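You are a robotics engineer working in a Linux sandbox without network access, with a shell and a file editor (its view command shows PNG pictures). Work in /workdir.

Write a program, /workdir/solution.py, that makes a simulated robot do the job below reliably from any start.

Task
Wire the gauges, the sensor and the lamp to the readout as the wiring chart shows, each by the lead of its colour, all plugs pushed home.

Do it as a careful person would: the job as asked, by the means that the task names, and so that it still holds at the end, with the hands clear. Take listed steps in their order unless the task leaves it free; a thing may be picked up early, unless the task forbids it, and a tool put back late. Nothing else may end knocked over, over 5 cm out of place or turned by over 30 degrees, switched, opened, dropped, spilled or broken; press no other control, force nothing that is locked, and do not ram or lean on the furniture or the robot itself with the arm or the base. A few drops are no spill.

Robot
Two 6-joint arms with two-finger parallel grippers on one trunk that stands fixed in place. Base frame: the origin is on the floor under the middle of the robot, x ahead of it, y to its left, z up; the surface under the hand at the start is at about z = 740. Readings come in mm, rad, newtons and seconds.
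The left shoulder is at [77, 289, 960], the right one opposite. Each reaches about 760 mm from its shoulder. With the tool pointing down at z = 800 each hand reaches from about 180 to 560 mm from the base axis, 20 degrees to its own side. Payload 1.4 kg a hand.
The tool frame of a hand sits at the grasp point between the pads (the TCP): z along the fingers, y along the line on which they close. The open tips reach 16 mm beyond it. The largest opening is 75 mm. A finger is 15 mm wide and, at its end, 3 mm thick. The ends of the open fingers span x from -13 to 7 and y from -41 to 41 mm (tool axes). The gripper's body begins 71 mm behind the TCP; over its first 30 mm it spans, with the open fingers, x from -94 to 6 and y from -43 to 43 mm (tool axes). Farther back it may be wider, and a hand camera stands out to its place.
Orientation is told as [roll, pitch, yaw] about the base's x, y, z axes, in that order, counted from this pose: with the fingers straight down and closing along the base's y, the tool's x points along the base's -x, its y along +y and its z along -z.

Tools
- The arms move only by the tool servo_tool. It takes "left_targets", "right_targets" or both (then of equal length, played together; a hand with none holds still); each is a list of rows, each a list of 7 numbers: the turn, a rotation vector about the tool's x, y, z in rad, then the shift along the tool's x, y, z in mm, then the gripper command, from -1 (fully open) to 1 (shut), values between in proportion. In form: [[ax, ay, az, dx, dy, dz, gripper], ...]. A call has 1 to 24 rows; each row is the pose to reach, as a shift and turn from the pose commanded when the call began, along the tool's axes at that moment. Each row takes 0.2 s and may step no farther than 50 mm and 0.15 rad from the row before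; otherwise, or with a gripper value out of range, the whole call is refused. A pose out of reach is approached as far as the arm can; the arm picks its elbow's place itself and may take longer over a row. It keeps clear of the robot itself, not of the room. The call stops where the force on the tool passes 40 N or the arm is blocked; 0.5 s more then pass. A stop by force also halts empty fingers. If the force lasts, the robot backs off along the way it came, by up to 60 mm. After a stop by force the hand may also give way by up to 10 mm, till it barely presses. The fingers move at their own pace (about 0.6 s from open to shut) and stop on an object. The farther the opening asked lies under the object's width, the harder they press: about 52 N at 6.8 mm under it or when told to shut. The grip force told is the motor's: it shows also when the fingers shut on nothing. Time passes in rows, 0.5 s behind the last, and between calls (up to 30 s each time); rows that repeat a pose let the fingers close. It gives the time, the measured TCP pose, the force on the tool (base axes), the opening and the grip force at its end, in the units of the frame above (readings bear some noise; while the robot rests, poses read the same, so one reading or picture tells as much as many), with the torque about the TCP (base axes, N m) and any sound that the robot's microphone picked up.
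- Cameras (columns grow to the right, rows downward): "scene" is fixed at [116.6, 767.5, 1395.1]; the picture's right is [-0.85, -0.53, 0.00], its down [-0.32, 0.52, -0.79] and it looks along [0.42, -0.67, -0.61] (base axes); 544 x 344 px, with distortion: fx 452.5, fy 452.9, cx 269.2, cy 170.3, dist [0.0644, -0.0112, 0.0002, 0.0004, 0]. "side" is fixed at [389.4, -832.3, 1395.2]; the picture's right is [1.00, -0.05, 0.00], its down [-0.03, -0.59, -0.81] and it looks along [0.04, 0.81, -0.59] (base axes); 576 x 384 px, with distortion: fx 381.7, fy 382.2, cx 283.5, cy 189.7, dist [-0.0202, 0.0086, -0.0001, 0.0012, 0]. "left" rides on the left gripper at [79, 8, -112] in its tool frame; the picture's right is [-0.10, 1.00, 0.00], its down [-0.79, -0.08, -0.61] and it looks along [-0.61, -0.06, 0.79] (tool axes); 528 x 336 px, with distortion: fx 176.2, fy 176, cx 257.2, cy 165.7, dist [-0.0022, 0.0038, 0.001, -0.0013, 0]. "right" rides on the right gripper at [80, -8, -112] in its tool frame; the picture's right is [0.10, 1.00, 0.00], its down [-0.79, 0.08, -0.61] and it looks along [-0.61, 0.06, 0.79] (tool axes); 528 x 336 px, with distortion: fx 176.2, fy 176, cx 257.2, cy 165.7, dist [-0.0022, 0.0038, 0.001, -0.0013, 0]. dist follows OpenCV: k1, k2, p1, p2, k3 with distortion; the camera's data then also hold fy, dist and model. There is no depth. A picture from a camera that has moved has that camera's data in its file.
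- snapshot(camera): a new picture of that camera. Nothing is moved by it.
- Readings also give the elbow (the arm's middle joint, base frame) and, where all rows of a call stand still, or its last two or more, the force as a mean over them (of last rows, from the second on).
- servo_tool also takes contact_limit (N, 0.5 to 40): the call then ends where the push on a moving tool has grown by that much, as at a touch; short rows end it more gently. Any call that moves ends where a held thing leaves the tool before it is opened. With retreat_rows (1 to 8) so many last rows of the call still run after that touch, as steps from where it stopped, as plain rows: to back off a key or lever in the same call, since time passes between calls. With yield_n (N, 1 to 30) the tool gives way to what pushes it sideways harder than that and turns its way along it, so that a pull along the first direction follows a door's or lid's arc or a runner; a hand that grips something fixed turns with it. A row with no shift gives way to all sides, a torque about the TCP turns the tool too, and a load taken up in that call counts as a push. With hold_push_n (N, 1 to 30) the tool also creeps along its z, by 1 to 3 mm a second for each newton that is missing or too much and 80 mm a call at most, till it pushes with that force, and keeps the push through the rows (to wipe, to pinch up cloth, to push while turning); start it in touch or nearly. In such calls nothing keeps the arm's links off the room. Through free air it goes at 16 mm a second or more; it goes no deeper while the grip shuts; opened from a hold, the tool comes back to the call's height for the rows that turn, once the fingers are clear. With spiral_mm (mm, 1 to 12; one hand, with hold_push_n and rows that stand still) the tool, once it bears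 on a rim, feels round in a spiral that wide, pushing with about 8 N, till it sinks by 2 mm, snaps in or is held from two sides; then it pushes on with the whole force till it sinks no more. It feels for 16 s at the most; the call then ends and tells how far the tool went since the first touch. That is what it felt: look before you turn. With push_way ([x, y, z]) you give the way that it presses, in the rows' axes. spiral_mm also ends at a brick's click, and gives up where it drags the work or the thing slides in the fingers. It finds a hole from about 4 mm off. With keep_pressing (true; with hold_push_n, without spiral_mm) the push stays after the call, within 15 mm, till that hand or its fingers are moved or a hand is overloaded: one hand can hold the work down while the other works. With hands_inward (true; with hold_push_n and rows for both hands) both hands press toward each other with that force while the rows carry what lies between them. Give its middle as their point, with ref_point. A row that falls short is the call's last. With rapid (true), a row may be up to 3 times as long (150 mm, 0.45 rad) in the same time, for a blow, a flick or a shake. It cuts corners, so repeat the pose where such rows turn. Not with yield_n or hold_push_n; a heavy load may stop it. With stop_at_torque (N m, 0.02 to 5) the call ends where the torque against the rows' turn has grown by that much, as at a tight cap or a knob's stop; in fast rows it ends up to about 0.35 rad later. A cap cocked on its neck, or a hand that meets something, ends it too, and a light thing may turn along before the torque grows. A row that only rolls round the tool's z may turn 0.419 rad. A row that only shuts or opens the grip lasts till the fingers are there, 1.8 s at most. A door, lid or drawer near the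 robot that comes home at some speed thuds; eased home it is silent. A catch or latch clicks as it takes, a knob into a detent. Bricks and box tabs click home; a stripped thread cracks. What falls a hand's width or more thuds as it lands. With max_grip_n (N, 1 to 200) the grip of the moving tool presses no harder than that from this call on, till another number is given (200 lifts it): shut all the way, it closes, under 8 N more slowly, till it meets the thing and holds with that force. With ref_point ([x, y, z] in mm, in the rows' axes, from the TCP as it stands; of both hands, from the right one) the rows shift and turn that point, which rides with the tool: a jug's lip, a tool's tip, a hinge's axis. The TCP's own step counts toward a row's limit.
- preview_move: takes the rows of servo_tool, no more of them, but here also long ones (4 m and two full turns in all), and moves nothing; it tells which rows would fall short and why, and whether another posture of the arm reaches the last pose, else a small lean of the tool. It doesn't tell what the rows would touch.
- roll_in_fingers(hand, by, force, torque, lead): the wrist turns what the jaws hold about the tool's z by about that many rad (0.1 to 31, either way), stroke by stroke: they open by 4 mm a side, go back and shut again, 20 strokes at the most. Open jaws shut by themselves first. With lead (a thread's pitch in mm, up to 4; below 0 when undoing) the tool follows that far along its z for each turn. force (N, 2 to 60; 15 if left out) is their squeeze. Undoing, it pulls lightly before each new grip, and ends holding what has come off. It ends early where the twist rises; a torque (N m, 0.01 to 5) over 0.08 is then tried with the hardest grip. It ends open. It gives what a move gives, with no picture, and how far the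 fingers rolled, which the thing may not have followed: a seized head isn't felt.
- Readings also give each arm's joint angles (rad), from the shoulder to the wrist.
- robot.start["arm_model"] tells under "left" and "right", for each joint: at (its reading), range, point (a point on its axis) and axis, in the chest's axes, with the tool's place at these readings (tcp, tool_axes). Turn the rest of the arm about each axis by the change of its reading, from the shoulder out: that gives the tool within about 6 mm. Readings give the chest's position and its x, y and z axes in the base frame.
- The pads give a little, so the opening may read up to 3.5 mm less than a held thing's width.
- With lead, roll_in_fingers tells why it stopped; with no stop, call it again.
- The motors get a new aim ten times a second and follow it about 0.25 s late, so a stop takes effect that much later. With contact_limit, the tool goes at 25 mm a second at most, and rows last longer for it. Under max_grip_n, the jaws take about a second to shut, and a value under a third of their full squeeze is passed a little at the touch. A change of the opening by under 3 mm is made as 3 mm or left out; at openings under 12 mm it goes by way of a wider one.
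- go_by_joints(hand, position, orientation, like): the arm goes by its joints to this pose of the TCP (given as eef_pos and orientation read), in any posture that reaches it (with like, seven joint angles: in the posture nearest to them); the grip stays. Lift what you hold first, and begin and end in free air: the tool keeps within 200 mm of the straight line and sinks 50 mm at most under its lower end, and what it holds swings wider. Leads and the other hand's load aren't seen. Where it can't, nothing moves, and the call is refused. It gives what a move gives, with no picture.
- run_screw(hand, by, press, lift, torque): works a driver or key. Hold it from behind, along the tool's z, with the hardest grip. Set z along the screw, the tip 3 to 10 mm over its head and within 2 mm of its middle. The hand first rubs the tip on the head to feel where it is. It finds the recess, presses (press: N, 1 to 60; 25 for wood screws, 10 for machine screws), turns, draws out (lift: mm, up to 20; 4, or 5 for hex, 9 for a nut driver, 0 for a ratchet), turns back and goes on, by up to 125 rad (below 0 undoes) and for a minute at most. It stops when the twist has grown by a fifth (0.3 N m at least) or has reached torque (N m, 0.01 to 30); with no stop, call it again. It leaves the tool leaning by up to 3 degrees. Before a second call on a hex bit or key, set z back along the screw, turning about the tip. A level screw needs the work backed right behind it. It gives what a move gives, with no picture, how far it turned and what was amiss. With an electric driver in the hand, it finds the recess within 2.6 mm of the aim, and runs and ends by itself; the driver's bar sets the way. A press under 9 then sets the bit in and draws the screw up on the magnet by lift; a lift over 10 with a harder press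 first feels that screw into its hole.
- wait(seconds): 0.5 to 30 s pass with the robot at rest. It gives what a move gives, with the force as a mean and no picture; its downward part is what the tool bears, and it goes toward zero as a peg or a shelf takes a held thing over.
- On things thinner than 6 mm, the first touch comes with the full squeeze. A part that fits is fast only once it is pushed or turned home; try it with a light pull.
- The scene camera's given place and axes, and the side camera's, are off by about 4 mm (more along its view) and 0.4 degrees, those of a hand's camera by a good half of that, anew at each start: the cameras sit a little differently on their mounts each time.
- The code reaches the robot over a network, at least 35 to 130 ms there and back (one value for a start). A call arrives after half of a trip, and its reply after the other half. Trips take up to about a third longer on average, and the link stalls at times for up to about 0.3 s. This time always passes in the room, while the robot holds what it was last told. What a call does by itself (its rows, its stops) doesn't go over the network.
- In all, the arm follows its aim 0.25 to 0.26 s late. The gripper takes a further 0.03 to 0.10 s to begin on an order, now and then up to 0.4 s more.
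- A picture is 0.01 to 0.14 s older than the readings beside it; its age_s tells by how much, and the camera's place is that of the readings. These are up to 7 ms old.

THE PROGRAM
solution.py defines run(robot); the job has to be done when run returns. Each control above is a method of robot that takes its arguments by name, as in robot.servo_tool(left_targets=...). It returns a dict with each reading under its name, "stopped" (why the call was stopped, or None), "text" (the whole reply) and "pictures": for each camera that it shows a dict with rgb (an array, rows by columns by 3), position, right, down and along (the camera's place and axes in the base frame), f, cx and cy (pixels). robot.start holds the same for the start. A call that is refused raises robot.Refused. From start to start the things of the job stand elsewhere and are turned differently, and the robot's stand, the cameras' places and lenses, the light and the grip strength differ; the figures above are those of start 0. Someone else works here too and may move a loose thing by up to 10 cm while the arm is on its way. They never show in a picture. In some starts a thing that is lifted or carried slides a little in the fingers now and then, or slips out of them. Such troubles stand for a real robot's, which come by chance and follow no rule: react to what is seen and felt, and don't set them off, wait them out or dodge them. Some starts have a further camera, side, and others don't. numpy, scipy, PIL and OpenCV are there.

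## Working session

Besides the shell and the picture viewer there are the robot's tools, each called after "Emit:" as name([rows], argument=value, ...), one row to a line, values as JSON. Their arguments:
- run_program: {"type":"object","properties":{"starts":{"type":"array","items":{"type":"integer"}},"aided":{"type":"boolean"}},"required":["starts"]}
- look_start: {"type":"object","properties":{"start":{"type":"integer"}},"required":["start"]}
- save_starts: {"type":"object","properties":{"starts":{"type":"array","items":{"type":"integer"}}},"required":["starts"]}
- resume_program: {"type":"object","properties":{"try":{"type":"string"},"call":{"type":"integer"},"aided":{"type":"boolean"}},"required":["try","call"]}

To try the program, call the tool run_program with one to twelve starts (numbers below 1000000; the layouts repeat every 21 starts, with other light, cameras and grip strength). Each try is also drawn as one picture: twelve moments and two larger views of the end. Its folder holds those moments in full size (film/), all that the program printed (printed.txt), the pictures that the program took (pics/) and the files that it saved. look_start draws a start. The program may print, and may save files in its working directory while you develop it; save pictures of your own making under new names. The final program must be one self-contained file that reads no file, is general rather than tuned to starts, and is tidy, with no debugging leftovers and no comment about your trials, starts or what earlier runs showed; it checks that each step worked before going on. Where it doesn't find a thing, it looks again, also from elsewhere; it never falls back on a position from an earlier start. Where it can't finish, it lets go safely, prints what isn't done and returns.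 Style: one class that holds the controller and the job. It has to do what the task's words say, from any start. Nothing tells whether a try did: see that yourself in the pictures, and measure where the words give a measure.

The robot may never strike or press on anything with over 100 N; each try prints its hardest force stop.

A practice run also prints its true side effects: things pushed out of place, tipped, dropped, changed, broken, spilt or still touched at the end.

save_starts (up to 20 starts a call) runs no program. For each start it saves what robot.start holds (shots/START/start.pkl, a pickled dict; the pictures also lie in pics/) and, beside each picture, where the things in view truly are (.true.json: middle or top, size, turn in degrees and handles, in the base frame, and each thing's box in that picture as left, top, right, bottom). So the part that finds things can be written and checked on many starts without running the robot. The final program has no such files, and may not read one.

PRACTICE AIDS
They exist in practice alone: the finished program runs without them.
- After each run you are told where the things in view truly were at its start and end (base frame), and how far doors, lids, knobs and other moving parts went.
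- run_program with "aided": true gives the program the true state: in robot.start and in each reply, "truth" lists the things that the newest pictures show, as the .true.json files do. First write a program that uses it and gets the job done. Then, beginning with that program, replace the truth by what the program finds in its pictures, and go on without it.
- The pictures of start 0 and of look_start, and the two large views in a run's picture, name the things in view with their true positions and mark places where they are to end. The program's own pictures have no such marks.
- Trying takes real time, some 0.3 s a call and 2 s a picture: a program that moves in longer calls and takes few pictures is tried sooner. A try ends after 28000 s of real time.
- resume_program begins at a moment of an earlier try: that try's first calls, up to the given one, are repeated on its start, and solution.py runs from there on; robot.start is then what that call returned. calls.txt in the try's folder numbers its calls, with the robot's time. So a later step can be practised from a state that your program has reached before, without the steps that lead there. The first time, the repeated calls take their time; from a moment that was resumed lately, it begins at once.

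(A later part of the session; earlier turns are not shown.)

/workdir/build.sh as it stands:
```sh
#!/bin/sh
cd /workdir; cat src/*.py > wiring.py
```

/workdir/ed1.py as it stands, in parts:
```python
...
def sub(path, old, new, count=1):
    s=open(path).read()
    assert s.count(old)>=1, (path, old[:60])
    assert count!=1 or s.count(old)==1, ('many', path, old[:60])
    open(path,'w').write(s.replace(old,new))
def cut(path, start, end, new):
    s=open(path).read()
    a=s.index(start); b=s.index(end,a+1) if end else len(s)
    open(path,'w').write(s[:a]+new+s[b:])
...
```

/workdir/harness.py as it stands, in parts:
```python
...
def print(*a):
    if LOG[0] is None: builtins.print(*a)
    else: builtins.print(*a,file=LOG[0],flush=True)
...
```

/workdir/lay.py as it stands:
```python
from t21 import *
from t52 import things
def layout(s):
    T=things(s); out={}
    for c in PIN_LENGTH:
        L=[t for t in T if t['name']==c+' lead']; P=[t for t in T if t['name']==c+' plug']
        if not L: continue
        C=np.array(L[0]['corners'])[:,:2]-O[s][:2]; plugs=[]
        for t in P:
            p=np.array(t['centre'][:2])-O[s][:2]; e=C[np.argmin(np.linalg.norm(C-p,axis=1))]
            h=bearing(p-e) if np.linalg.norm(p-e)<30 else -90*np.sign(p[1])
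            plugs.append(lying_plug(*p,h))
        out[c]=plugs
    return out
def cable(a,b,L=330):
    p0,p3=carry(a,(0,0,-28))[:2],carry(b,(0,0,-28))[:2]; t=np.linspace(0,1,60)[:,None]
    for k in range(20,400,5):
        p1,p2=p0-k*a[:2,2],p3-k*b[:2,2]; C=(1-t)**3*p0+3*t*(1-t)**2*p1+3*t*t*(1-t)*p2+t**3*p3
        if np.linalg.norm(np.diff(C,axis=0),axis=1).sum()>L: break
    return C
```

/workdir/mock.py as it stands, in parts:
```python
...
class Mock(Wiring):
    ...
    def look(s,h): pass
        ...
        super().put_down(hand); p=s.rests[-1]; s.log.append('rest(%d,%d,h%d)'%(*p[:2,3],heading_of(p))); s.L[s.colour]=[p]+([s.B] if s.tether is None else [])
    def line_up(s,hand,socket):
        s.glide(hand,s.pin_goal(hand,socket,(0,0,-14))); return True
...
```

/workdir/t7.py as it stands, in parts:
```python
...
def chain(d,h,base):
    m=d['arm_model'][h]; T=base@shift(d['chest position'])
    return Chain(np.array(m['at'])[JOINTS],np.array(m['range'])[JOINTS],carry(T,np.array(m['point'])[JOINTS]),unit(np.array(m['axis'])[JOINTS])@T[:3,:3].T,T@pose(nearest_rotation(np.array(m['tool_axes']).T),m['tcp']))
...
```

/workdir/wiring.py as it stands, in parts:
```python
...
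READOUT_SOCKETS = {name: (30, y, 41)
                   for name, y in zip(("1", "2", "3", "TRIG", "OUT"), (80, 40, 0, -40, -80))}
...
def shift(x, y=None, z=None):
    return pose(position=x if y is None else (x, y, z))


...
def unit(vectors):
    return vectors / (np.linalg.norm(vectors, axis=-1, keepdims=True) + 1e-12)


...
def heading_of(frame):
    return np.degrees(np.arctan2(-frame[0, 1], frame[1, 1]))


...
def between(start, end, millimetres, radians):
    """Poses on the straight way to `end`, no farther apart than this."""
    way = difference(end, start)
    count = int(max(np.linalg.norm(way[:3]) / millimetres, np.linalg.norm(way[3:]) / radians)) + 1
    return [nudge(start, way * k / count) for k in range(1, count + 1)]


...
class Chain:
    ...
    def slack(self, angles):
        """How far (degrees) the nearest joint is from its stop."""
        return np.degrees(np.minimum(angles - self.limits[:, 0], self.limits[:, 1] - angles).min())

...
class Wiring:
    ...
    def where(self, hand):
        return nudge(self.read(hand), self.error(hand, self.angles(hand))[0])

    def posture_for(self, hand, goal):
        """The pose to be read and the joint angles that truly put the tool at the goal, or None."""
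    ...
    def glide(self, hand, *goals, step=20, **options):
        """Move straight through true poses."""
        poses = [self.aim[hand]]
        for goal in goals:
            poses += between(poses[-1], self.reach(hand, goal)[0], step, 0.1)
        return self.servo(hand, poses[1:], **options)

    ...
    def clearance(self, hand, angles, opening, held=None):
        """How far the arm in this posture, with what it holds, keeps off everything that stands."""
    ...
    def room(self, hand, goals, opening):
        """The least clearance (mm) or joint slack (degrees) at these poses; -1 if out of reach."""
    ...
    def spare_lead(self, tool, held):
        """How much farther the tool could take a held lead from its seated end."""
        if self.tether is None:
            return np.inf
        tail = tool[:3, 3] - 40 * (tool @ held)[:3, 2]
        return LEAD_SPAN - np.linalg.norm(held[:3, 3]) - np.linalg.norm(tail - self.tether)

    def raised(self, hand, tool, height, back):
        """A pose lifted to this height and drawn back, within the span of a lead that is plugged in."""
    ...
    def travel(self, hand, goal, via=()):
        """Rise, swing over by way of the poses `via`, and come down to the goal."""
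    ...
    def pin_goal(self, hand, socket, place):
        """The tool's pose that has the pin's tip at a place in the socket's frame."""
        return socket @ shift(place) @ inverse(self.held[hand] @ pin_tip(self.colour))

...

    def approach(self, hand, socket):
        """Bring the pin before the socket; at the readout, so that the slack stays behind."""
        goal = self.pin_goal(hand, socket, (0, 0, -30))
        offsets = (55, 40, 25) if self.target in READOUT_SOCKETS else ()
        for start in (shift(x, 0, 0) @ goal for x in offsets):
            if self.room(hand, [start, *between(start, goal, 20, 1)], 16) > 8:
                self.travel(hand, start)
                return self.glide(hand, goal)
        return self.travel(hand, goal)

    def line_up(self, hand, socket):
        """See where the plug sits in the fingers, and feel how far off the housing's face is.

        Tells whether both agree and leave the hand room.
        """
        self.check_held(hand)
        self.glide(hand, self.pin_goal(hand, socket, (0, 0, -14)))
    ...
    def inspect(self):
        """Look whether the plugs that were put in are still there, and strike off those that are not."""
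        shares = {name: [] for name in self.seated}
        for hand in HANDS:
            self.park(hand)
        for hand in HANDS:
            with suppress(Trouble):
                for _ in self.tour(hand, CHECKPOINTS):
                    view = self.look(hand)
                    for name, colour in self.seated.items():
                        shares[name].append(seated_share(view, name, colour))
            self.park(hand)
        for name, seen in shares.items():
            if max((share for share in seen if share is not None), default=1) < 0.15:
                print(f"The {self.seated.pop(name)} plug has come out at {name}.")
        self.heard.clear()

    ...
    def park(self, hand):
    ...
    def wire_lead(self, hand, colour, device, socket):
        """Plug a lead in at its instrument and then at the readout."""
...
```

View /workdir/v/b.png

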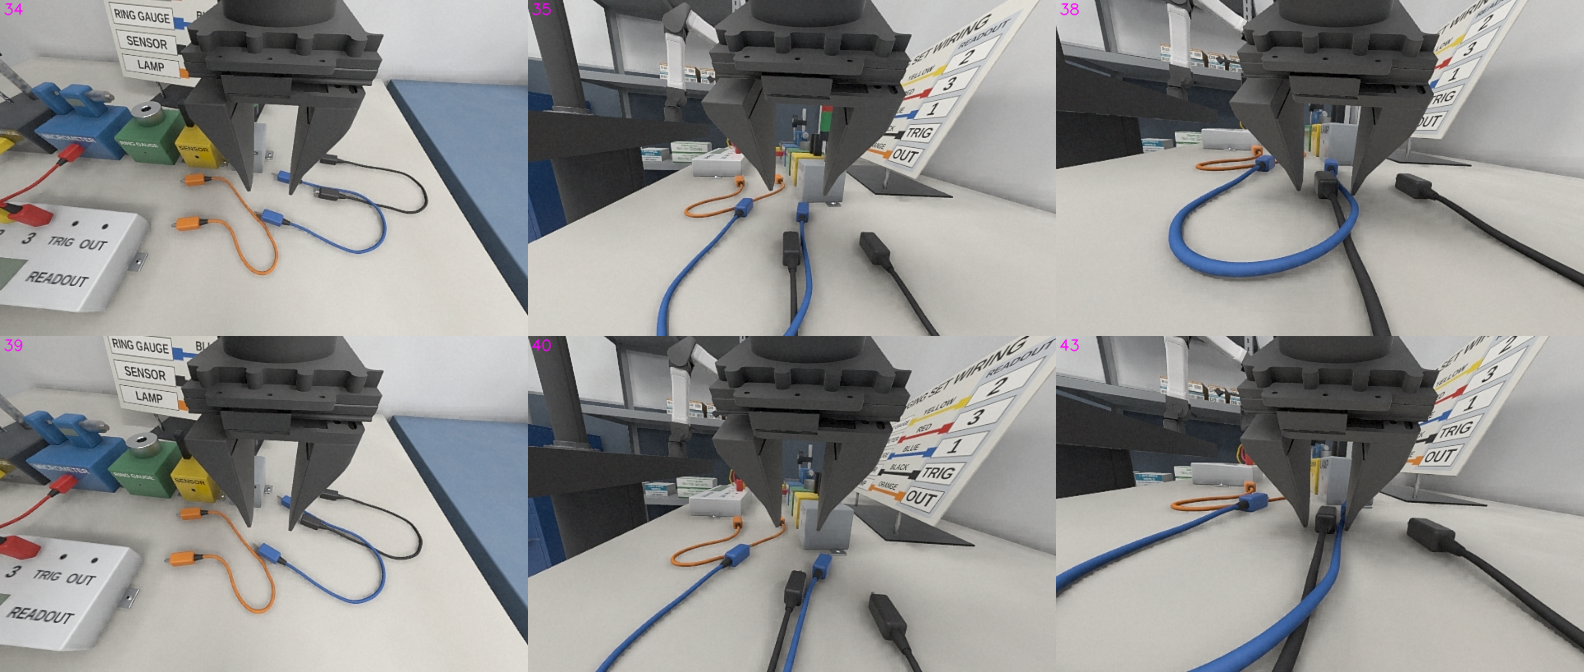

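View /workdir/v/a.png

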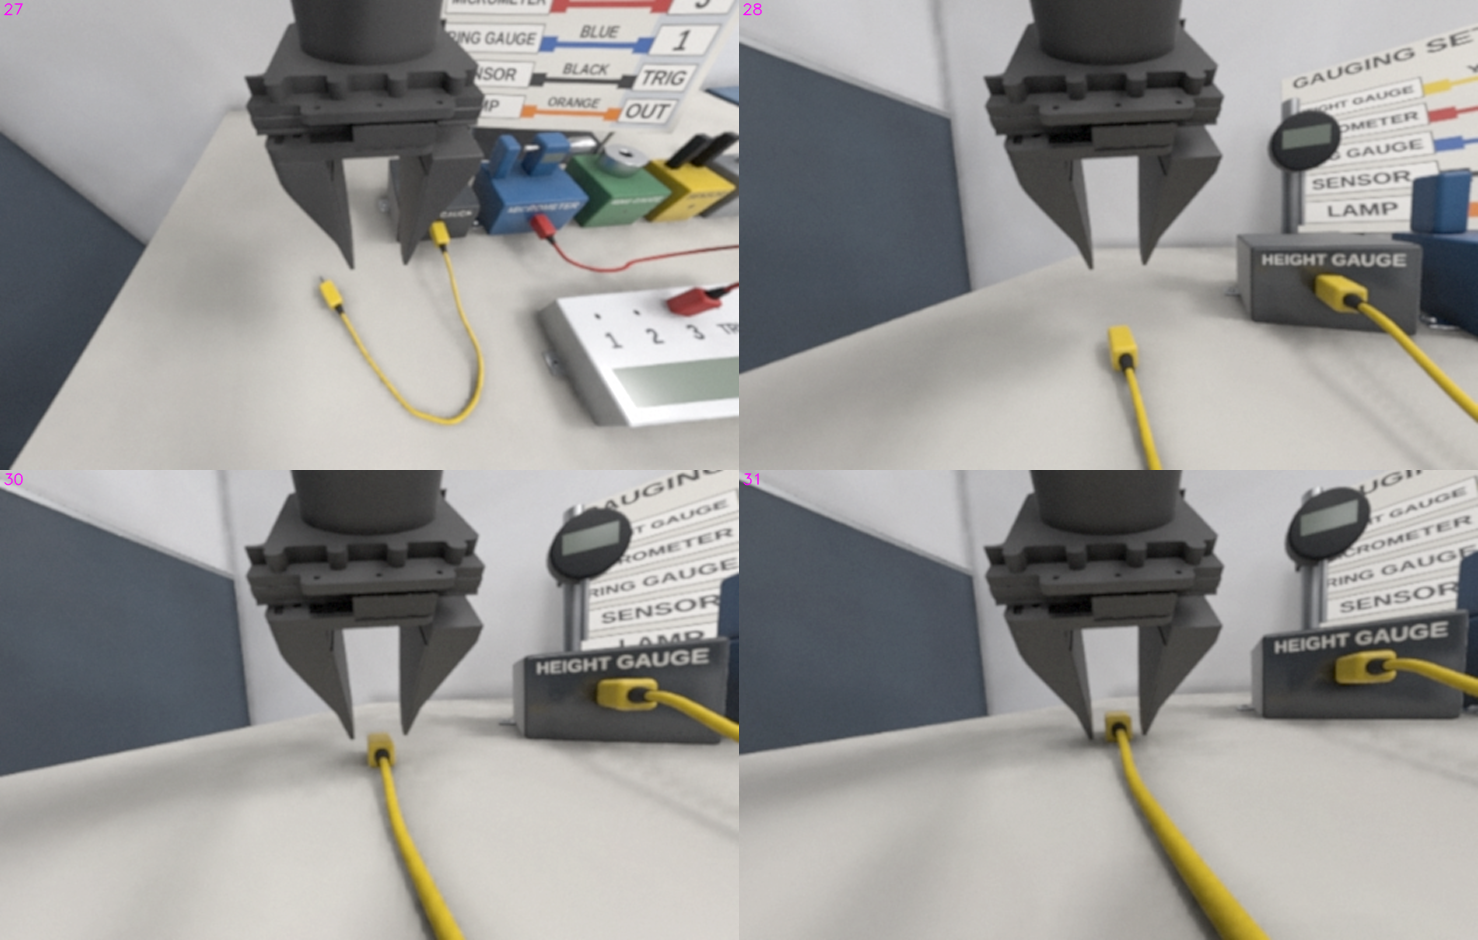

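```bash
cd /workdir; cat src/20_plugs.py; cat ed1.py; sed -n 60,100p runs/038_start53/log.txt | grep -v "^  look" | cut -c1-130
```

```text
def on_table(points, margin):
    x0, x1, y0, y1 = TABLE
    x, y = points[..., 0], points[..., 1]
    return (x > x0 + margin) & (x < x1 - margin) & (y > y0 + margin) & (y < y1 - margin)


def off_housings(points):
    return box_distance(points, *box_limits(HOUSINGS.values()))


def on_plane(view, pixels, height):
    rays = view.rays(pixels)
    return view.eye + rays * (height - view.eye[2]) / np.minimum(rays[:, 2:], -1e-3)


def table_map(view, height, step, middle=None, size=None):
    """Points of a level plane over the table, their pixels, and which of them the view sees."""
    if middle is None:
        bounds = np.reshape(TABLE, (2, 2))
        middle, size = bounds.mean(1), np.ptp(bounds, axis=1) / 2
    xs, ys = (np.arange(-s, s + 0.01, step) + m for s, m in zip(size * np.ones(2), middle))
    grid = np.stack(np.meshgrid(xs, ys, [height]), -1)[:, :, 0]
    pixels = view.project(grid)
    seen = view.sees(pixels) & on_table(grid, 2) & ((grid - view.eye) @ view.frame[:3, 2] > 20)
    low, high = box_limits([*HOUSINGS.values(), *FITTINGS, CHART_ROOM])
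    seen[seen] = ~hidden(grid[seen], view.eye, low - 1, high + 1)
    return grid, pixels, seen


def map_places(points):
    """Where these points are in a map of the whole table."""
    return (points[..., :2] - (TABLE[0], TABLE[2])) / MAP_STEP


def at_places(chart, points):
    return sample(chart, map_places(points), outside=0.0)


def long_marks(marks, length):
    """Where the marks join up to at least this length, as a cable does and a plug's sleeve does not."""
    _, labels, boxes, _ = cv2.connectedComponentsWithStats(cv2.dilate(np.uint8(marks), np.ones((3, 3))))
    return (np.hypot(boxes[:, 2], boxes[:, 3]) > length)[labels] & (labels > 0)


def plug_outline(view, plug):
    """The silhouette of a plug's body: points and ways in its frame, pixels, outward normals."""
    points, ways, outer = box_outline(np.zeros(3), PLUG_HALF, PLUG_ROUNDING,
                                      carry(inverse(plug), view.eye), 3)
    points, ways = points[outer], ways[outer]
    pixels, _, normals = image_normals(view, carry(plug, points), ways @ plug[:3, :3].T)
    normals *= np.sign(((pixels - view.project(plug[:3, 3])) * normals).sum(1))[:, None]
    return points, ways, pixels, normals


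def match_plug(view, tint, plugs, reach, step):
    """Which of these plug poses, shifted in the picture, fits best: score, pose and pixel."""
    steps = np.arange(-reach, reach + 0.01, step)
    moves = np.stack(np.meshgrid(steps, steps), -1).reshape(-1, 1, 2)
    best = (-1, None, None)
    for plug in plugs:
        _, _, rim, normals = plug_outline(view, plug)
        middle = view.project(plug[:3, 3])
        inside, outside = (sample(tint, rim + k * normals + moves) for k in (-1.5, 1.5))
        shape = (np.clip(1.6 * (inside - outside), -0.5, 1) * view.sees(rim + moves)).mean(1)
        score = shape * sample(tint, (rim + middle) / 2 + moves).mean(1)
        if score.max() > best[0]:
            best = (score.max(), plug, middle + moves[score.argmax(), 0])
    return best


def tail_evidence(view, tint, dark, plug):
    """How plainly a dark sleeve and a cable leave the rear of this plug, from 0 to 1."""
    _, _, rim, normals = plug_outline(view, plug)
    hull = cv2.convexHull((rim + 1.5 * normals).astype(np.float32))

    def shown(image, points):
        pixels = view.project(carry(plug, points))
        free = view.sees(pixels) & [cv2.pointPolygonTest(hull, tuple(map(float, p)), False) < 0
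                                    for p in pixels]
        return (sample(image, pixels) @ free + 0.3) / (free.sum() + 1)

    sleeve = shown(dark, [(0, y, z) for y in (-2, 0, 2) for z in (-19, -21.5, -24)])
    steps = np.arange(3, 34, 3.0)
    cable = max(shown(tint, np.c_[droop * steps, (slant + bend * steps) * steps, -28 - steps])
                for droop, slant, bend in product((0, 0.15), np.linspace(-0.4, 0.4, 9), (-0.012, 0, 0.012)))
    return 0.4 * sleeve + 0.6 * cable


def find_plugs(view, colour, middle=None, size=None):
    """The plugs of a colour that lie on the table, as (score, pose), the surest first."""
    tint, dark = (likeness(view.rgb, c).astype(np.float32) for c in (colour, "black"))
    grid, pixels, seen = table_map(view, PLUG_HALF[0], 2.0, middle, size)
    bulk = cv2.blur(sample(tint, pixels) * seen, (7, 7))
    peaks = np.argwhere((bulk > 0.55) & (bulk == cv2.dilate(bulk, np.ones((9, 9)))))
    plugs, tried = [], []
    for row, column in sorted(peaks, key=lambda peak: -bulk[tuple(peak)]):
        place = grid[row, column]
        if len(tried) > 40 or any(np.linalg.norm(place - other) < 12 for other in tried):
            continue
        tried.append(place)
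        scale = view.focal[0] / ((place - view.eye) @ view.frame[:3, 2])
        heading = 0
        for turns, reach, step in ((range(0, 180, 15), 14, 2), (range(-9, 10, 3), 3, 0.75)):
            guesses = [lying_plug(*place[:2], heading + angle) for angle in turns]
            score, plug, pixel = match_plug(view, tint, guesses, reach * scale, step * scale)
            place, heading = on_plane(view, pixel, PLUG_HALF[0])[0], heading_of(plug)
            if score < 0.3:
                break
        if score > 0.4 and off_housings(place) > 5 and on_table(place, 4):
            ends = [lying_plug(*place[:2], heading + angle) for angle in (0, 180)]
            tails = [tail_evidence(view, tint, dark, plug) for plug in ends]
            plugs.append((0.6 * score + 0.4 * max(tails), ends[np.argmax(tails)]))
    plugs.sort(key=lambda found: -found[0])
    return [(score, plug) for k, (score, plug) in enumerate(plugs) if score > 0.5
            and all(apart(plug, other) > 17 for _, other in plugs[:k])]


def find_propped(view, colour, plug):
    """A plug near this one that its cable holds up on its nose, as a list of one or none.

    It is given like a plug that lies on the table behind it.
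    """
    guesses = [lying_plug(*plug[:2, 3], heading_of(plug) + angle) @ turn([0, np.radians(pitch), 0])
               @ turn([0, 0, np.radians(roll)])
               for angle, pitch, roll in product(range(-30, 31, 10), (15, 28), (-30, 0, 30))]
    scale = view.focal[0] / ((plug[:3, 3] - view.eye) @ view.frame[:3, 2])
    tint = likeness(view.rgb, colour).astype(np.float32)
    score, plug, pixel = match_plug(view, tint, guesses, 18 * scale, 1.2 * scale)
    return [lying_plug(*on_plane(view, pixel, PLUG_HALF[0])[0, :2], bearing(plug[:2, 2]))] * int(score > 0.5)


def fit_plug(view, colour, plug, doubt, reach=3):
    """Refine a plug's pose, of covariance `doubt`, on the edges of its body.

    Gives the pose, its covariance and the share of its outline that the picture backs.
    """
    prior = (plug, np.linalg.inv(doubt))
    tint = likeness(view.rgb, colour).astype(np.float32)
    for reach in (reach, reach, 2, 2, 1.5, 1.5):
        points, ways, pixels, outward = plug_outline(view, plug)
        found, normals, strength = find_edges(view, carry(plug, points), ways @ plug[:3, :3].T,
                                              reach)
        drop = sample(tint, found - 2 * outward) - sample(tint, found + 2.5 * outward)
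        weights = 3 * ramp(strength, 8, 30) * ramp(drop, 0.1, 0.5)
        plug, error, total = fit_step(view, plug, points, found + 0.2 * outward, normals,
                                      weights, reach / 2, prior)
    return plug, np.linalg.inv(total), np.mean((np.abs(error) < 0.7) & (weights > 0.5))


def plug_guesses(view, plug, unsure):
    """How a plug that was found on the table may lie, as (pose, covariance, score).

    It lies flat, or its stiff cable holds it up, on its nose or rolled to any angle.  The table's
    height is known with the variance `unsure`.
    """
    guesses = [(plug, spread((np.sqrt(0.5 + unsure), 3, 3), (5, 2, 2)), 0.25)]
    for pitch, roll in ((0, -22), (0, 0), (0, 22), (0, 45), (22, 0)):
        turned = plug @ turn([0, np.radians(pitch), 0]) @ turn([0, 0, np.radians(roll)])
        sight = np.r_[unit(carry(inverse(turned), view.eye)), 0, 0, 0]
        guesses.append((turned @ shift((3 + pitch / 6) * sight[:3]),
                        spread(2.5, (8, 8, 12)) + 36 * np.outer(sight, sight), 0))
    return guesses


def richness(rgb, colour):
    """How much of this colour each pixel holds; a white gloss does not change it."""
    if colour == "black":
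        return -rgb.mean(-1) / 2
    pure = cv2.cvtColor(np.float32([[[HUES[colour], 1, 1]]]), cv2.COLOR_HSV2RGB).ravel()
    return rgb @ unit(pure - pure.mean())


def seated_share(view, name, colour):
    """How much of a plug the view shows in a socket, from 0 to 1, or None if that place is hidden."""
    points = carry(socket_frame(name), list(product((-4, 0, 4), (-4, 0, 4), (-8, -14, -20))))
    pixels = view.project(points)
    neighbours = [(x - 12, x + 12, y - 12, y + 12, z + 90)
                  for other, (x, y, z) in READOUT_SOCKETS.items() if other != name]
    boxes = box_limits([*HOUSINGS.values(), *neighbours])
    if not view.sees(pixels).all() or hidden(points, view.eye, *boxes).any():
        return None
    return sample(likeness(view.rgb, colour).astype(np.float32), pixels).mean()


def held_edges(plug, up):
    """The edges of a held plug that run from finger to finger, as its camera sees them from behind.

    Gives points, with the ways that lead off the rear face, for the front of the upper side, the
    rear face's upper edge, its lower edge beside the sleeve, and the sleeve's foot.
    """
    steps = np.linspace(-1, 1, 21)
    square = np.array([(a, b, 0) for a in steps for b in steps if max(abs(a), abs(b)) == 1])
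    core = square * (PLUG_HALF - PLUG_ROUNDING) @ plug[:3, :3].T
    middle, beside = np.linspace(-5, 5, 9), np.array([-6, -5.3, -4.6, 4.6, 5.3, 6])
    edges = []
    for end, out, columns in ((1, up, middle), (-1, up, middle), (-1, -up, beside)):
        aside = columns[:, None] - core[:, 1]
        bulge = np.sqrt(np.maximum(PLUG_ROUNDING ** 2 - aside ** 2, 0))
        last = np.argmax(core @ out + np.where(bulge > 0, bulge, -99), 1)
        points = core[last] + np.outer(bulge[np.arange(len(last)), last], out)
        points[:, 1] = columns
        edges.append((points + carry(plug, (0, 0, end * (PLUG_HALF[2] - PLUG_ROUNDING))), out))
    around = np.linspace(-1, 1, 7)[:, None]
    ring = np.cos(around) * unit(up - plug[:3, 2] * (plug[:3, 2] @ up)) + np.sin(around) * (0, 1, 0)
    return edges + [(carry(plug, (0, 0, -PLUG_HALF[2])) + SLEEVE_RADIUS * ring, -ring)]


def find_held(view, colour, held):
    """A held plug's pose, from a view in the tool frame, and how clearly the plug shows.

    The view tells the plug's angle and its place across the line of sight; poses close to `held`
    are favoured.  The upper side, seen at a slant, is glossy and may have lost its colour.
    """
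    up = np.cross(unit((held[:3, 3] - view.eye) * (1, 0, 1)), (0, 1, 0))
    steps = np.linspace(-2.5, 2.5, 61)
    moves = np.outer(2.5 * steps, up)[:, None]

    def contrast(points, ways, plain=0.0):
        inside, outside = (sample(view.rgb, view.project(points + k * ways + moves),
                                  method=cv2.INTER_CUBIC) for k in (-0.8, 0.8))
        return np.sqrt(np.maximum(richness(inside - outside, colour),
                                  plain * np.linalg.norm(inside - outside, axis=-1))).mean(1)

    best = (-np.inf, held, 0)
    for step in steps:
        plug = held @ turn([0, np.radians(8 * step), 0])
        if plug[:3, 2] @ up < 0:
            continue
        (front, _), (crease, _), rear, foot = held_edges(plug, up)
        clear = contrast(*rear) + (contrast(*foot) if colour != "black" else 0)
        side_shows = ramp(view.project(front[4])[1] - view.project(crease[4])[1], 1, 2.5)
        runs_on = contrast(front[[2, 6]] + [(0, -8, 0), (0, 8, 0)], up, 0.6)      # as a cable would
        change = steps ** 2 + step ** 2
        scores = (clear + 0.7 * contrast(crease - 0.6 * up, up, 0.6)
                  + side_shows * (contrast(front, up, 0.6) - 0.3 * runs_on - 1.5)
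                  - 0.15 * change + 1.2 * np.exp(-change / 0.4))
        k = scores.argmax()
        if scores[k] > best[0]:
            best = (scores[k], shift(moves[k, 0]) @ plug, clear[k])
    return best[1:]


def find_cable(view, colour, spot):
    """The stretch of cable nearest to a spot, and how well it shows; both given like lying plugs."""
    tint = likeness(view.rgb, colour).astype(np.float32)
    line = np.array([(PLUG_HALF[0] - LEAD_RADIUS, 0, z) for z in range(-10, 11, 2)])
    moves = list(product(range(-20, 21), range(-30, 31, 10)))
    spots = [lying_plug(*carry(spot, (0, y, 0))[:2], heading_of(spot) + angle) for y, angle in moves]
    scores = sample(tint, view.project([carry(other, line) for other in spots])).mean(1)
    best = np.argmax(scores - 0.1 * np.square(np.divide(moves, (20, 30))).sum(1))
    return scores[best], spots[best]


def marked_places(marks):
    return np.argwhere(marks > 0.3)[:, ::-1] * MAP_STEP + (TABLE[0], TABLE[2])


def bend_of(plug, marks):
    """How far to a plug's left its lead lies on average, from a map of their colour."""
    offsets = marked_places(marks) - plug[:2, 3]
    offsets = offsets[np.linalg.norm(offsets, axis=1) < 0.8 * LEAD_SPAN]
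    return (offsets @ plug[:2, 1]).sum() / max(len(offsets), 1)


def cable_spots(marks):
    """Spots along the cables in a map of one colour, given like lying plugs."""
    places, headings = marked_places(marks), np.arange(0, 180, 10)
    lines = np.array([carry(lying_plug(0, 0, heading), np.outer(range(-18, 19, 3), (0, 0, 1)))[:, :2]
                      for heading in headings])
    scores = np.minimum(at_places(marks, places[:, None, None] + lines), 0.7).mean(2)
    scores -= scores.min(1, keepdims=True)
    spots = []
    for k in np.argsort(-scores.max(1)):
        if scores[k].max() > 0.2 and all(np.linalg.norm(places[k] - spot[:2, 3]) > 15 for spot in spots):
            spots.append(lying_plug(*places[k], headings[scores[k].argmax()]))
    return spots


def find_mounting(views):
    """How far a hand's camera sits from where it is said to, from views in the tool frame.

    The open fingers are matched as dark wedges before a lighter ground.
    """
    edges = np.vstack([FINGER_EDGES, FINGER_EDGES * (1, -1, 1)])
    points = np.linspace(edges[:, 0], edges[:, 1], 9, axis=1)
    _, _, outward = image_normals(views[0], points, unit(edges[:, 1:] - edges[:, :1]))
    middles = views[0].project(np.repeat([(-2, 39, 5), (-2, -39, 5)], 3, 0))[:, None]
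    outward *= np.sign(((views[0].project(points) - middles) * outward).sum(-1, keepdims=True))
    greys = [np.log(view.rgb.mean(2) + 10) for view in views]
    best = np.zeros(3)
    for reach, step in ((11, 1), (1.5, 0.2)):
        steps = np.arange(-reach, reach + 0.01, step)
        moves = best + np.stack(np.meshgrid(steps, steps, steps), -1).reshape(-1, 3)
        pixels = views[0].project(points.reshape(-1, 3) - moves[:, None])
        across = 0.8 * outward.reshape(-1, 2)
        rise = np.array([sample(grey, pixels + across) - sample(grey, pixels - across)
                         for grey in greys])
        best = moves[np.minimum(rise, 0.4 + 0.3 * rise).mean((0, 2)).argmax()]
    return best


import re
def sub(path, old, new, count=1):
    s=open(path).read()
    assert s.count(old)>=1, (path, old[:60])
    assert count!=1 or s.count(old)==1, ('many', path, old[:60])
    open(path,'w').write(s.replace(old,new))
def cut(path, start, end, new):
    s=open(path).read()
    a=s.index(start); b=s.index(end,a+1) if end else len(s)
    open(path,'w').write(s[:a]+new+s[b:])
H,V,P,J='src/00_head.py','src/10_vision.py','src/20_plugs.py','src/30_job.py'
  closed roll 0 pitch 1 bend -40
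  grip w 15.1
  held 23 True w 15.1 [-1.2 15.6] a-44 T-e [ -0.8 -11.   -0.7] tilt 89/89
MARK 3_held106 call 106 t 153.3 look 23
  socket 3 heading 60 lean 0
  VIA [ 60.   0. 120.]
  check 25 clear 11.8 w 15.1 [-3.5 14.2] a-43 T-e [ 9.4 -6.7  0.7] tilt 0/1
  check 26 clear 12.6 w 15.1 [-3.5 14.2] a-43 T-e [ 9.5 -6.   1.4] tilt 2/1
  press 6 [-0.3  9.6  0.7] F [-0. -1. -6.] False true [10.  3.  1.] 1
  lined True [-3.1 13.6] a-43 T-e [ 9.7 -6.4  2. ] tilt 1/0
  press 6 [0.1 0.9 8.1] F [-1.  0. -7.] False true [ 9. -6.  9.] 1
  press 10 [-0.1  1.9  9. ] F [-0. -0. -7.] False true [10. -6. 10.] 2
  press 14 [-0.2  1.9 11.4] F [  1.  -1. -10.] False true [10. -6. 13.] 2
   SOUND 136 heard: snap
  press 18 [-0.3  2.2 13.2] F [  0.  -1. -14.] True true [10. -6. 15.] 2
  press 20 [ 1.9  2.8 13.8] F [  0.  -1. -18.] False true [ 9. -6. 15.] 1
  press 6 [ 1.   0.9 14. ] F [ -3.   2. -10.] False true [ 9. -6. 15.] 1
  press 0 [ 0.6  0.5 13.4] F [-2.  1. -2.] False true [ 9. -6. 15.] 1
  WATCH 139 3 [ -1. -11.   1.] 1 ['wire_lead']
MARK 3_done call 141 t 197.6 look 26
DONE 3 t 197.6
AFTER 3 27
MARK fetch143 call 143 t 198.7 look 27
  survey 28 0.97 [ 17. 261.] h-114; 0.97 [ 91. 227.] h-114;
  PICK [ 17. 261.] h-114 (40, 15) t 205.3
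  closed roll 0 pitch -0 bend 43
  grip w 15.1
  held 32 True w 15.1 [-3.9 16.5] a-50 T-e [-0.6  0.5 11.7] tilt 93/89
```

```bash
cd /workdir; for s in 53 48 54; do echo == $s; grep -v "^  look" runs/038_start$s/log.txt | grep -E -B4 -A8 "no room" | grep -v press | cut -c1-130; done
```

```text
== 53
  closed roll -3 pitch -0 bend -47
  grip w 14.8
  held 15 True w 14.8 [16.  13.2] a-39 T-e [ 0.8 -8.4 -3.1] tilt 85/86
MARK 3_held call 76 t 109.7 look 15
Trying again: there is no room for the left hand at socket 3.
  REST [ 70. 170.] h4
MARK fetch83 call 83 t 121.1 look 16
  survey 17 0.89 [ 93. 178.] h12;
  PICK [ 93. 178.] h12 (47, 0) t 125.7
Trying again: there is no room round the red plug.
MARK fetch92 call 92 t 135.8 look 19
  PICK [ 95. 179.] h18 (46, -15) t 135.8
  closed roll 0 pitch 1 bend -40
  grip w 15.1
  held 23 True w 15.1 [-1.2 15.6] a-44 T-e [ -0.8 -11.   -0.7] tilt 89/89
MARK 3_held106 call 106 t 153.3 look 23
  socket 3 heading 60 lean 0
  VIA [ 60.   0. 120.]
== 48
MARK fetch6 call 6 t 9.9 look 2
  survey 3
  survey 4 0.95 [275. 331.] h-114; 0.92 [199. 353.] h-114;
  PICK [199. 353.] h-114 (30, 180) t 19.7
Trying again: there is no room round the red plug.
MARK fetch15 call 15 t 27.6 look 5
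  PICK [202. 352.] h-107 (35, 45) t 27.6
  closed roll -1 pitch 0 bend 41
  grip w 15.0
  held 9 True w 15.0 [-3.1 16. ] a-55 T-e [-1.8 -4.8  8.9] tilt 92/90
  REST [120. 295.] h12
  landing [ 90 500]
MARK fetch40 call 40 t 66.7 look 10
== 54
  REST [ 95. 320.] h121
  landing [ 90 500]
MARK fetch135 call 135 t 200.8 look 24
  PICK [ 95. 320.] h-59 (40, 0) t 200.8
Trying again: there is no room round the red plug.
MARK fetch139 call 139 t 210.7 look 25
  PICK [ 91. 319.] h-92 (40, 15) t 210.7
  closed roll -0 pitch 10 bend 0
  grip w 15.1
  held 29 True w 15.1 [-4.4 18.4] a-49 T-e [-1.  -0.9 -0.8] tilt 80/80
  landing [ 90. 340.]
MARK micrometer_held call 157 t 234.8 look 29
  socket micrometer heading -0 lean 0
```

```bash
cd /workdir; grep -h "inspect" runs/03[5-7]*/log.txt | cut -c1-150 | awk 'NR%1==0' | tail -70 | sed "s/[{}',]//g" | cut -c10-; grep -n "inspect\|pop" runs/037_start30/log.txt | cut -c1-150
```

```text
 98 micr: 1.0 3: 1.0 heig: 1.0 2: 1.0 sens: 0.4 TRIG: 1.0 ring: 1.0 1: 1.0 lamp: 1.0
 99 micr: 1.0 sens: 1.0 ring: 1.0 1: 1.0
 100 micr: 0.1 3: 0.8 heig: 1.0 2: 1.0 sens: 1.0 TRIG: 0.7 ring: 1.0 lamp: 1.0 OUT: 1.0
 101 micr: 1.0 sens: 1.0 ring: 1.0 OUT: 1.0
 154 micr: 1.0 3: 1.0 heig: 1.0 2: 1.0 sens: 1.0 ring: 1.0 1: 0.9 lamp: 1.0
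 155 micr: 1.0 sens: 1.0 ring: 1.0 1: 0.9
 156 micr: 1.0 3: 1.0 heig: 1.0 2: 1.0 sens: 1.0 ring: 1.0 lamp: 1.0 OUT: 1.0
 157 micr: 1.0 sens: 1.0 ring: 1.0 OUT: 1.0
 164 micr: 1.0 3: 1.0 heig: 1.0 2: 1.0 sens: 1.0 ring: 1.0 1: 0.9 lamp: 1.0
 165 micr: 1.0 sens: 1.0 ring: 1.0 1: 0.9
 166 micr: 1.0 3: 1.0 heig: 1.0 2: 1.0 sens: 1.0 ring: 1.0 lamp: 1.0 OUT: 0.0
 167 micr: 1.0 sens: 1.0 ring: 1.0 OUT: 0.0
 189 micr: 1.0 3: 1.0 heig: 1.0 2: 1.0 sens: 0.0 ring: 1.0 1: 0.8 lamp: 1.0
 91 micr: 1.0 3: 1.0 heig: 1.0 2: 1.0 sens: 1.0 TRIG: 1.0 ring: 1.0 1: 1.0 lamp: 1.0
 92 micr: 1.0 sens: 0.3 ring: 1.0 1: 1.0
 93 micr: 1.0 3: 0.9 heig: 1.0 2: 1.0 sens: 0.9 TRIG: 0.6 ring: 1.0 lamp: 1.0 OUT: 1.0
 94 micr: 1.0 sens: 0.6 ring: 0.5 OUT: 1.0
 97 micr: 1.0 3: 1.0 heig: 1.0 2: 1.0 sens: 1.0 TRIG: 1.0 ring: 1.0 1: 1.0 lamp: 1.0
 98 micr: 1.0 sens: 1.0 ring: 1.0 1: 1.0
 99 micr: 1.0 3: 1.0 heig: 1.0 2: 1.0 sens: 1.0 TRIG: 0.4 ring: 1.0 lamp: 1.0 OUT: 1.0
 100 micr: 1.0 sens: 1.0 ring: 1.0 OUT: 1.0
 104 micr: 1.0 3: 1.0 heig: 1.0 2: 0.9 sens: 1.0 TRIG: 1.0 ring: 1.0 1: 1.0 lamp: 1.0
 105 micr: 1.0 sens: 1.0 ring: 1.0 1: 1.0
 106 micr: 1.0 3: 0.9 heig: 1.0 2: 1.0 sens: 1.0 TRIG: 0.7 ring: 1.0 lamp: 1.0 OUT: 1.0
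 107 micr: 1.0 sens: 1.0 ring: 1.0 OUT: 1.0
 160 micr: 1.0 3: 1.0 heig: 1.0 2: 1.0 sens: 1.0 TRIG: 1.0 ring: 0.9 lamp: 1.0
 161 micr: 1.0 sens: 1.0 ring: 1.0
 162 micr: 1.0 3: 1.0 heig: 1.0 2: 1.0 sens: 1.0 TRIG: 0.2 ring: 1.0 lamp: 1.0 OUT: 1.0
 163 micr: 1.0 sens: 1.0 ring: 1.0 OUT: 1.0
 194 micr: 1.0 3: 1.0 heig: 1.0 2: 1.0 sens: 1.0 TRIG: 1.0 ring: 0.9 lamp: 0.0
 195 micr: 1.0 sens: 1.0 ring: 1.0
 196 micr: 1.0 3: 1.0 heig: 1.0 2: 1.0 sens: 1.0 TRIG: 1.0 ring: 1.0 lamp: 0.0 OUT: 1.0
 197 micr: 1.0 sens: 1.0 ring: 1.0 OUT: 1.0
 85 micr: 1.0 3: 1.0 heig: 1.0 2: 1.0 sens: 0.9 TRIG: 1.0 ring: 1.0 1: 1.0 lamp: 1.0
 86 micr: 1.0 sens: 1.0 ring: 1.0 1: 1.0
 87 micr: 0.4 3: 0.9 heig: 1.0 2: 1.0 sens: 1.0 TRIG: 0.5 ring: 1.0 lamp: 1.0 OUT: 1.0
 88 micr: 1.0 sens: 1.0 ring: 1.0 OUT: 1.0
 69 micr: 1.0 3: 1.0 heig: 1.0 2: 1.0 sens: 0.0 TRIG: 1.0 ring: 1.0
 70 micr: 1.0 sens: 0.4 ring: 1.0
 71 micr: 1.0 3: 1.0 heig: 1.0 2: 1.0 sens: 0.0 TRIG: 0.9 ring: 1.0
 72 micr: 1.0 sens: 0.0 ring: 1.0
 107 micr: 1.0 3: 0.9 heig: 1.0 2: 0.7 sens: 0.0 TRIG: 1.0 ring: 1.0 1: 1.0 lamp: 1.0
 108 micr: 1.0 sens: 0.4 ring: 1.0 1: 1.0
 109 micr: 1.0 3: 1.0 heig: 1.0 2: 1.0 sens: 0.0 TRIG: 1.0 ring: 1.0 lamp: 1.0 OUT: 1.0
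 110 micr: 1.0 sens: 0.0 ring: 1.0 OUT: 1.0
 96 micr: 1.0 3: 1.0 heig: 1.0 2: 1.0 sens: 1.0 TRIG: 1.0 ring: 1.0 1: 1.0 lamp: 1.0
 97 micr: 1.0 sens: 1.0 ring: 1.0 1: 1.0
 98 micr: 1.0 3: 0.9 heig: 1.0 2: 1.0 sens: 1.0 TRIG: 0.8 ring: 1.0 lamp: 1.0 OUT: 1.0
 99 micr: 1.0 heig: 1.0 sens: 1.0 ring: 1.0 OUT: 1.0
 98 micr: 1.0 3: 1.0 heig: 1.0 2: 1.0 sens: 1.0 TRIG: 1.0 ring: 1.0 1: 0.9 lamp: 1.0
 99 micr: 1.0 sens: 1.0 ring: 1.0 1: 1.0
 100 micr: 1.0 3: 1.0 heig: 1.0 2: 1.0 sens: 1.0 TRIG: 0.9 ring: 1.0 lamp: 1.0 OUT: 1.0
 101 micr: 1.0 sens: 1.0 ring: 1.0 OUT: 1.0
 99 micr: 1.0 3: 0.5 heig: 1.0 2: 1.0 sens: 1.0 TRIG: 1.0 ring: 1.0 1: 1.0 lamp: 1.0
 100 micr: 1.0 sens: 1.0 ring: 1.0 1: 1.0
 101 micr: 1.0 3: 0.6 heig: 1.0 2: 1.0 sens: 1.0 TRIG: 0.9 ring: 1.0 lamp: 1.0 OUT: 0.9
 102 micr: 1.0 sens: 1.0 ring: 1.0 OUT: 1.0
 36 micr: 1.0 3: 1.0 heig: 0.0
 37 micr: 1.0
 38 micr: 1.0 3: 1.0 heig: 0.0
 39 micr: 1.0
 59 micr: 1.0 3: 1.0 heig: 0.0
 60 micr: 1.0
 61 micr: 1.0 3: 1.0 heig: 0.0
 62 micr: 1.0
257:   SOUND 420 heard: pop
264:  inspect 69 {'micr': 1.0, '3': 1.0, 'heig': 1.0, '2': 1.0, 'sens': 0.0, 'TRIG': 1.0, 'ring': 1.0}
266:  inspect 70 {'micr': 1.0, 'sens': 0.4, 'ring': 1.0}
268:  inspect 71 {'micr': 1.0, '3': 1.0, 'heig': 1.0, '2': 1.0, 'sens': 0.0, 'TRIG': 0.9, 'ring': 1.0}
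270:  inspect 72 {'micr': 1.0, 'sens': 0.0, 'ring': 1.0}
389:  inspect 107 {'micr': 1.0, '3': 0.9, 'heig': 1.0, '2': 0.7, 'sens': 0.0, 'TRIG': 1.0, 'ring': 1.0, '1': 1.0, 'lamp': 1.0}
391:  inspect 108 {'micr': 1.0, 'sens': 0.4, 'ring': 1.0, '1': 1.0}
393:  inspect 109 {'micr': 1.0, '3': 1.0, 'heig': 1.0, '2': 1.0, 'sens': 0.0, 'TRIG': 1.0, 'ring': 1.0, 'lamp': 1.0, 'OUT': 1.0}
395:  inspect 110 {'micr': 1.0, 'sens': 0.0, 'ring': 1.0, 'OUT': 1.0}
```

```bash
cd /workdir; cp -r src src_038; cat > e.py <<'E'
from ed1 import *
cut(J,'    def approach(self','    def line_up','''    def approach(self, hand, socket):
        """Bring the pin before the socket; at the readout from beyond it, so that the slack falls behind."""
        goal = self.pin_goal(hand, socket, (0, 0, -30))
        if self.target in READOUT_SOCKETS:
            away = unit(socket[:2, 3] - self.tether[:2])
            for beyond, height in product((60, 40, 20, 0), range(200, 19, -10)):
                start = shift(*beyond * away, height) @ goal
                if (self.spare_lead(start, self.held[hand]) > 12
                        and self.room(hand, [start, *between(start, goal, 30, 1)], 16) > 6):
                    self.travel(hand, start)
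                    self.look(hand)
                    self.glide(hand, goal)
                    return
        self.travel(hand, goal)

''')
sub(J,'''            if max((share for share in seen if share is not None), default=1) < 0.15:
''','''            if np.mean([0.4, *(share for share in seen if share is not None)]) < 0.3:
''')
E
python e.py; sh build.sh; cat mock.py; python mock.py "[9]" "[0]" 0 2>&1 | tail -30
```

```text
"""Kinematic dry run of the planning, no physics or pictures."""
import sys,time
from lay import *
import wiring
class Mock(Wiring):
    def __init__(s,n,seed):
        st=pickle.load(open(f'shots/{n}/start.pkl','rb')); s.dice=np.random.default_rng(seed); s.n=n
        s.to_bench=shift(-O[n][0],-O[n][1],-740)
        chest=s.to_bench@pose(np.transpose(st["chest axes"]),st["chest position"])
        s.chain={h:Chain.of(st['arm_model'][h],chest) for h in HANDS}
        s.q={h:np.array(st[f'{h}_joint angles'])[JOINTS] for h in HANDS}
        s.z={h:s.dice.standard_normal(18)*(seed>0)*np.r_[np.ones(12),np.ones(6)*.3] for h in HANDS}
        s.aim={h:s.read(h) for h in HANDS}; s.opening=dict.fromkeys(HANDS,75.); s.held=dict.fromkeys(HANDS); s.seated={}
        s.maps={c:np.zeros(MAP_SHAPE,np.float32) for c in PIN_LENGTH}; s.charted=np.ones(MAP_SHAPE,bool)
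        s.tether=None; s.loose=[]; s.rests=[]; s.heard=set(); s.L=layout(n); s.log=[]; s.rows=0; s.w=15.5; s.robot=s; s.low=99
        for c,P in s.L.items():
            if len(P)==1: P.append(P[0]@shift(0,-75,0))
            s.draw(c)
    def draw(s,c):
        s.maps[c][:]=0
        if len(s.L[c])==2: cv2.polylines(s.maps[c],[map_places(cable(*s.L[c])).round().astype(np.int32)],False,1.,2)
        for p in s.L[c]: cv2.line(s.maps[c],*map_places(carry(p,[(0,0,12),(0,0,-12)])).astype(int).tolist(),1.,6)
    def wait(s,**k): return None
    def angles(s,h): return s.q[h]
    def read(s,h): return s.chain[h].links(s.q[h])[0]
    def width(s,h): return s.w
    def error(s,h,q): return s.error_causes(h,q)@s.z[h],None
    def look(s,h): pass
    def servo(s,h,poses,pressing=False,**k):
        for p in poses:
            q=s.chain[h].solve(p,s.q[h]); s.rows+=1
            if q is None: s.log.append('UNREACH'); s.aim[h]=s.read(h); return False
            if np.abs(q-s.q[h]).max()>.5: s.log.append('JUMP%.1f'%np.abs(q-s.q[h]).max())
            s.q[h]=q; c=s.clearance(h,q,s.opening[h] or 16)
            if c<-2: s.log.append('HIT%.0f@%s'%(c,inspect.stack(0)[2].function+str(inspect.stack(0)[2].lineno)))
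        s.aim[h]=s.read(h); return True
    def survey(s,hand,first):
        for x,y,z,hh,t in np.roll(VIEWPOINTS,-first,0):
            goal=tool_pose((x,SIDE[hand]*y,z),SIDE[hand]*hh,t)
            if s.room(hand,[goal],30)<5: s.log.append(f'noview{x},{y}'); continue
            s.opening[hand]=30; s.travel(hand,goal); s.loose=list(s.L[s.colour]); s.draw(s.colour); yield
    def pick(s,hand,plug,way):
        s.log.append('pick%d/%d'%way); s.opening[hand]=opening_for(way); tool=s.grasp_pose(plug,*way)
        s.travel(hand,shift(0,0,HOVER)@tool); s.glide(hand,tool); s.opening[hand]=0; s.w=15.5; s.lift(hand,inverse(tool)@plug)
        if s.dice.random()<FORCE and not s.rests: s.log.append('(bad)'); return False
        return True
    def note(s,r): pass
    def inspect(s):
        for hand in HANDS: s.log.append('check%d'%len(list(s.tour(hand,CHECKPOINTS)))); s.park(hand)
    def pinch(s,hand,spot,length,way):
        s.log.append('PINCH%d/%d,d%.0f'%(*way,length)); s.opening[hand]=opening_for(way); tool=s.grasp_pose(spot,*way)
        s.travel(hand,shift(0,0,HOVER)@tool); s.glide(hand,tool); s.opening[hand]=0; s.w=4
        ahead=lying_plug(*tool[:2,3],heading_of(tool)-180*(abs(way[1])>90)); s.rests.append(spot@shift(0,0,min(length,130))); s.B=max(s.L[s.colour],key=lambda p:apart(p,spot)); s.lift(hand,inverse(tool)@ahead@shift(0,0,min(length,130))); return False
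    def hoist(s,hand,place):
        super().hoist(hand,place); t=s.where(hand); b=t[:2,3]-80*(t@s.held[hand])[:2,2]; sd=SIDE[hand]
        b=b+(-10,-sd*60)+s.dice.normal(0,20,2); s.B=lying_plug(*b,sd*s.dice.uniform(20,88))
        if VERB: s.log.append('B'+lie(s.B))
    def put_down(s,hand):
        super().put_down(hand); p=s.rests[-1]; s.log.append('rest(%d,%d,h%d)'%(*p[:2,3],heading_of(p))); s.L[s.colour]=[p]+([s.B] if s.tether is None else [])
    def line_up(s,hand,socket):
        s.glide(hand,s.pin_goal(hand,socket,(0,0,-14))); return True
    def seat(s,hand,socket,*a):
        s.glide(hand,s.pin_goal(hand,socket,(0,0,PIN_LENGTH[s.colour]))); s.L[s.colour]=[s.B] if s.tether is None else []; s.draw(s.colour); s.log.append(f'[{s.target[:4]}'+(' %.0f]'%heading_of(socket) if s.target in READOUT_SOCKETS else ']')); return True
VERB=False; FORCE=float(sys.argv[3]) if len(sys.argv)>3 else 0
if __name__=='__main__':
  for n in eval(sys.argv[1]):
    for seed in eval(sys.argv[2]):
        m=Mock(n,seed); wiring.print=lambda t: m.log.append('<'+t.replace('Trying again: ','')+'>'); t0=time.time(); m.wire()
        out=[]
        for l in m.log:
            if not out or out[-1]!=l: out.append(l)
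        builtins.print(n,seed,'%.0fs'%(time.time()-t0),m.rows,' '.join(out).replace('pick40/0 ','').replace('pick47/0 ','').replace('<All plugs are home.>','OK'),flush=True)
9 0 11s 1185 pick35/0 [micr] pick46/-15 [3 60] pick40/30 [heig] [2 80] PINCH30/0,d36 <the right hand finds no free way.> pick45/-25 rest(220,-320,h1) [sens] [TRIG -75] [ring] [1 155] [lamp] [OUT -80] check2 OK
```

```bash
cd /workdir; cat > t80.py <<'E'
import sys; sys.argv=['x','[9]','[0]','0']
import mock; from mock import *
class M(Mock):
    def travel(s,hand,goal,via=()):
        try: super().travel(hand,goal,via)
        except Trouble:
            h=s.where(hand); builtins.print('FAIL',h[:3,3],heading_of(h),goal[:3,3],heading_of(goal),np.degrees(s.q[hand]),s.held[hand][:3,3])
            for p in (h,goal):
                for height,back in ((100,0),(160,0),(100,40),(70,30)):
                    r=s.raised(hand,p,height,back); po=s.posture_for(hand,r)
                    builtins.print('  ',height,back,None if po is None else (s.chain[hand].slack(po[1]).round(),s.clearance(hand,po[1],16,s.held[hand]).round(),s.clearance(hand,po[1],16).round()))
            raise
m=M(9,0); m.colour='black'; m.park('right'); m.wire_lead('right','black','sensor','TRIG'); builtins.print(m.log)
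E
python t80.py
```

```text
FAIL [ 288.  -267.3   59.6] 69.99969757725013 [ 220.  -370.    75.2] 55.05379683427423 [  2.3  61.4  53.4  52.9  62.4 -64.7] [-25.    0.   27.9]
   100 0 (np.float64(28.0), np.float64(-2.0), np.float64(6.0))
   160 0 (np.float64(12.0), np.float64(-2.0), np.float64(6.0))
   100 40 (np.float64(38.0), np.float64(-11.0), np.float64(-11.0))
   70 30 (np.float64(41.0), np.float64(-14.0), np.float64(-14.0))
   100 0 (np.float64(45.0), np.float64(58.0), np.float64(58.0))
   160 0 (np.float64(33.0), np.float64(61.0), np.float64(80.0))
   100 40 (np.float64(50.0), np.float64(54.0), np.float64(55.0))
   70 30 (np.float64(54.0), np.float64(49.0), np.float64(52.0))
Trying again: the right hand finds no free way.
FAIL [ 288.  -267.3   59.6] 69.99969757725013 [ 220.  -420.    75.2] 48.98119726121887 [  2.3  61.4  53.4  52.9  62.4 -64.7] [-25.    0.   27.9]
   100 0 (np.float64(28.0), np.float64(-2.0), np.float64(6.0))
   160 0 (np.float64(12.0), np.float64(-2.0), np.float64(6.0))
   100 40 (np.float64(38.0), np.float64(-11.0), np.float64(-11.0))
   70 30 (np.float64(41.0), np.float64(-14.0), np.float64(-14.0))
   100 0 (np.float64(44.0), np.float64(105.0), np.float64(105.0))
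   160 0 (np.float64(32.0), np.float64(115.0), np.float64(128.0))
   100 40 (np.float64(50.0), np.float64(99.0), np.float64(99.0))
   70 30 (np.float64(53.0), np.float64(81.0), np.float64(81.0))
['PINCH30/0,d36', 'pick45/-25', 'rest(220,-320,h1)', 'pick40/0', '[sens]', 'pick47/0', '[TRIG -75]']
```

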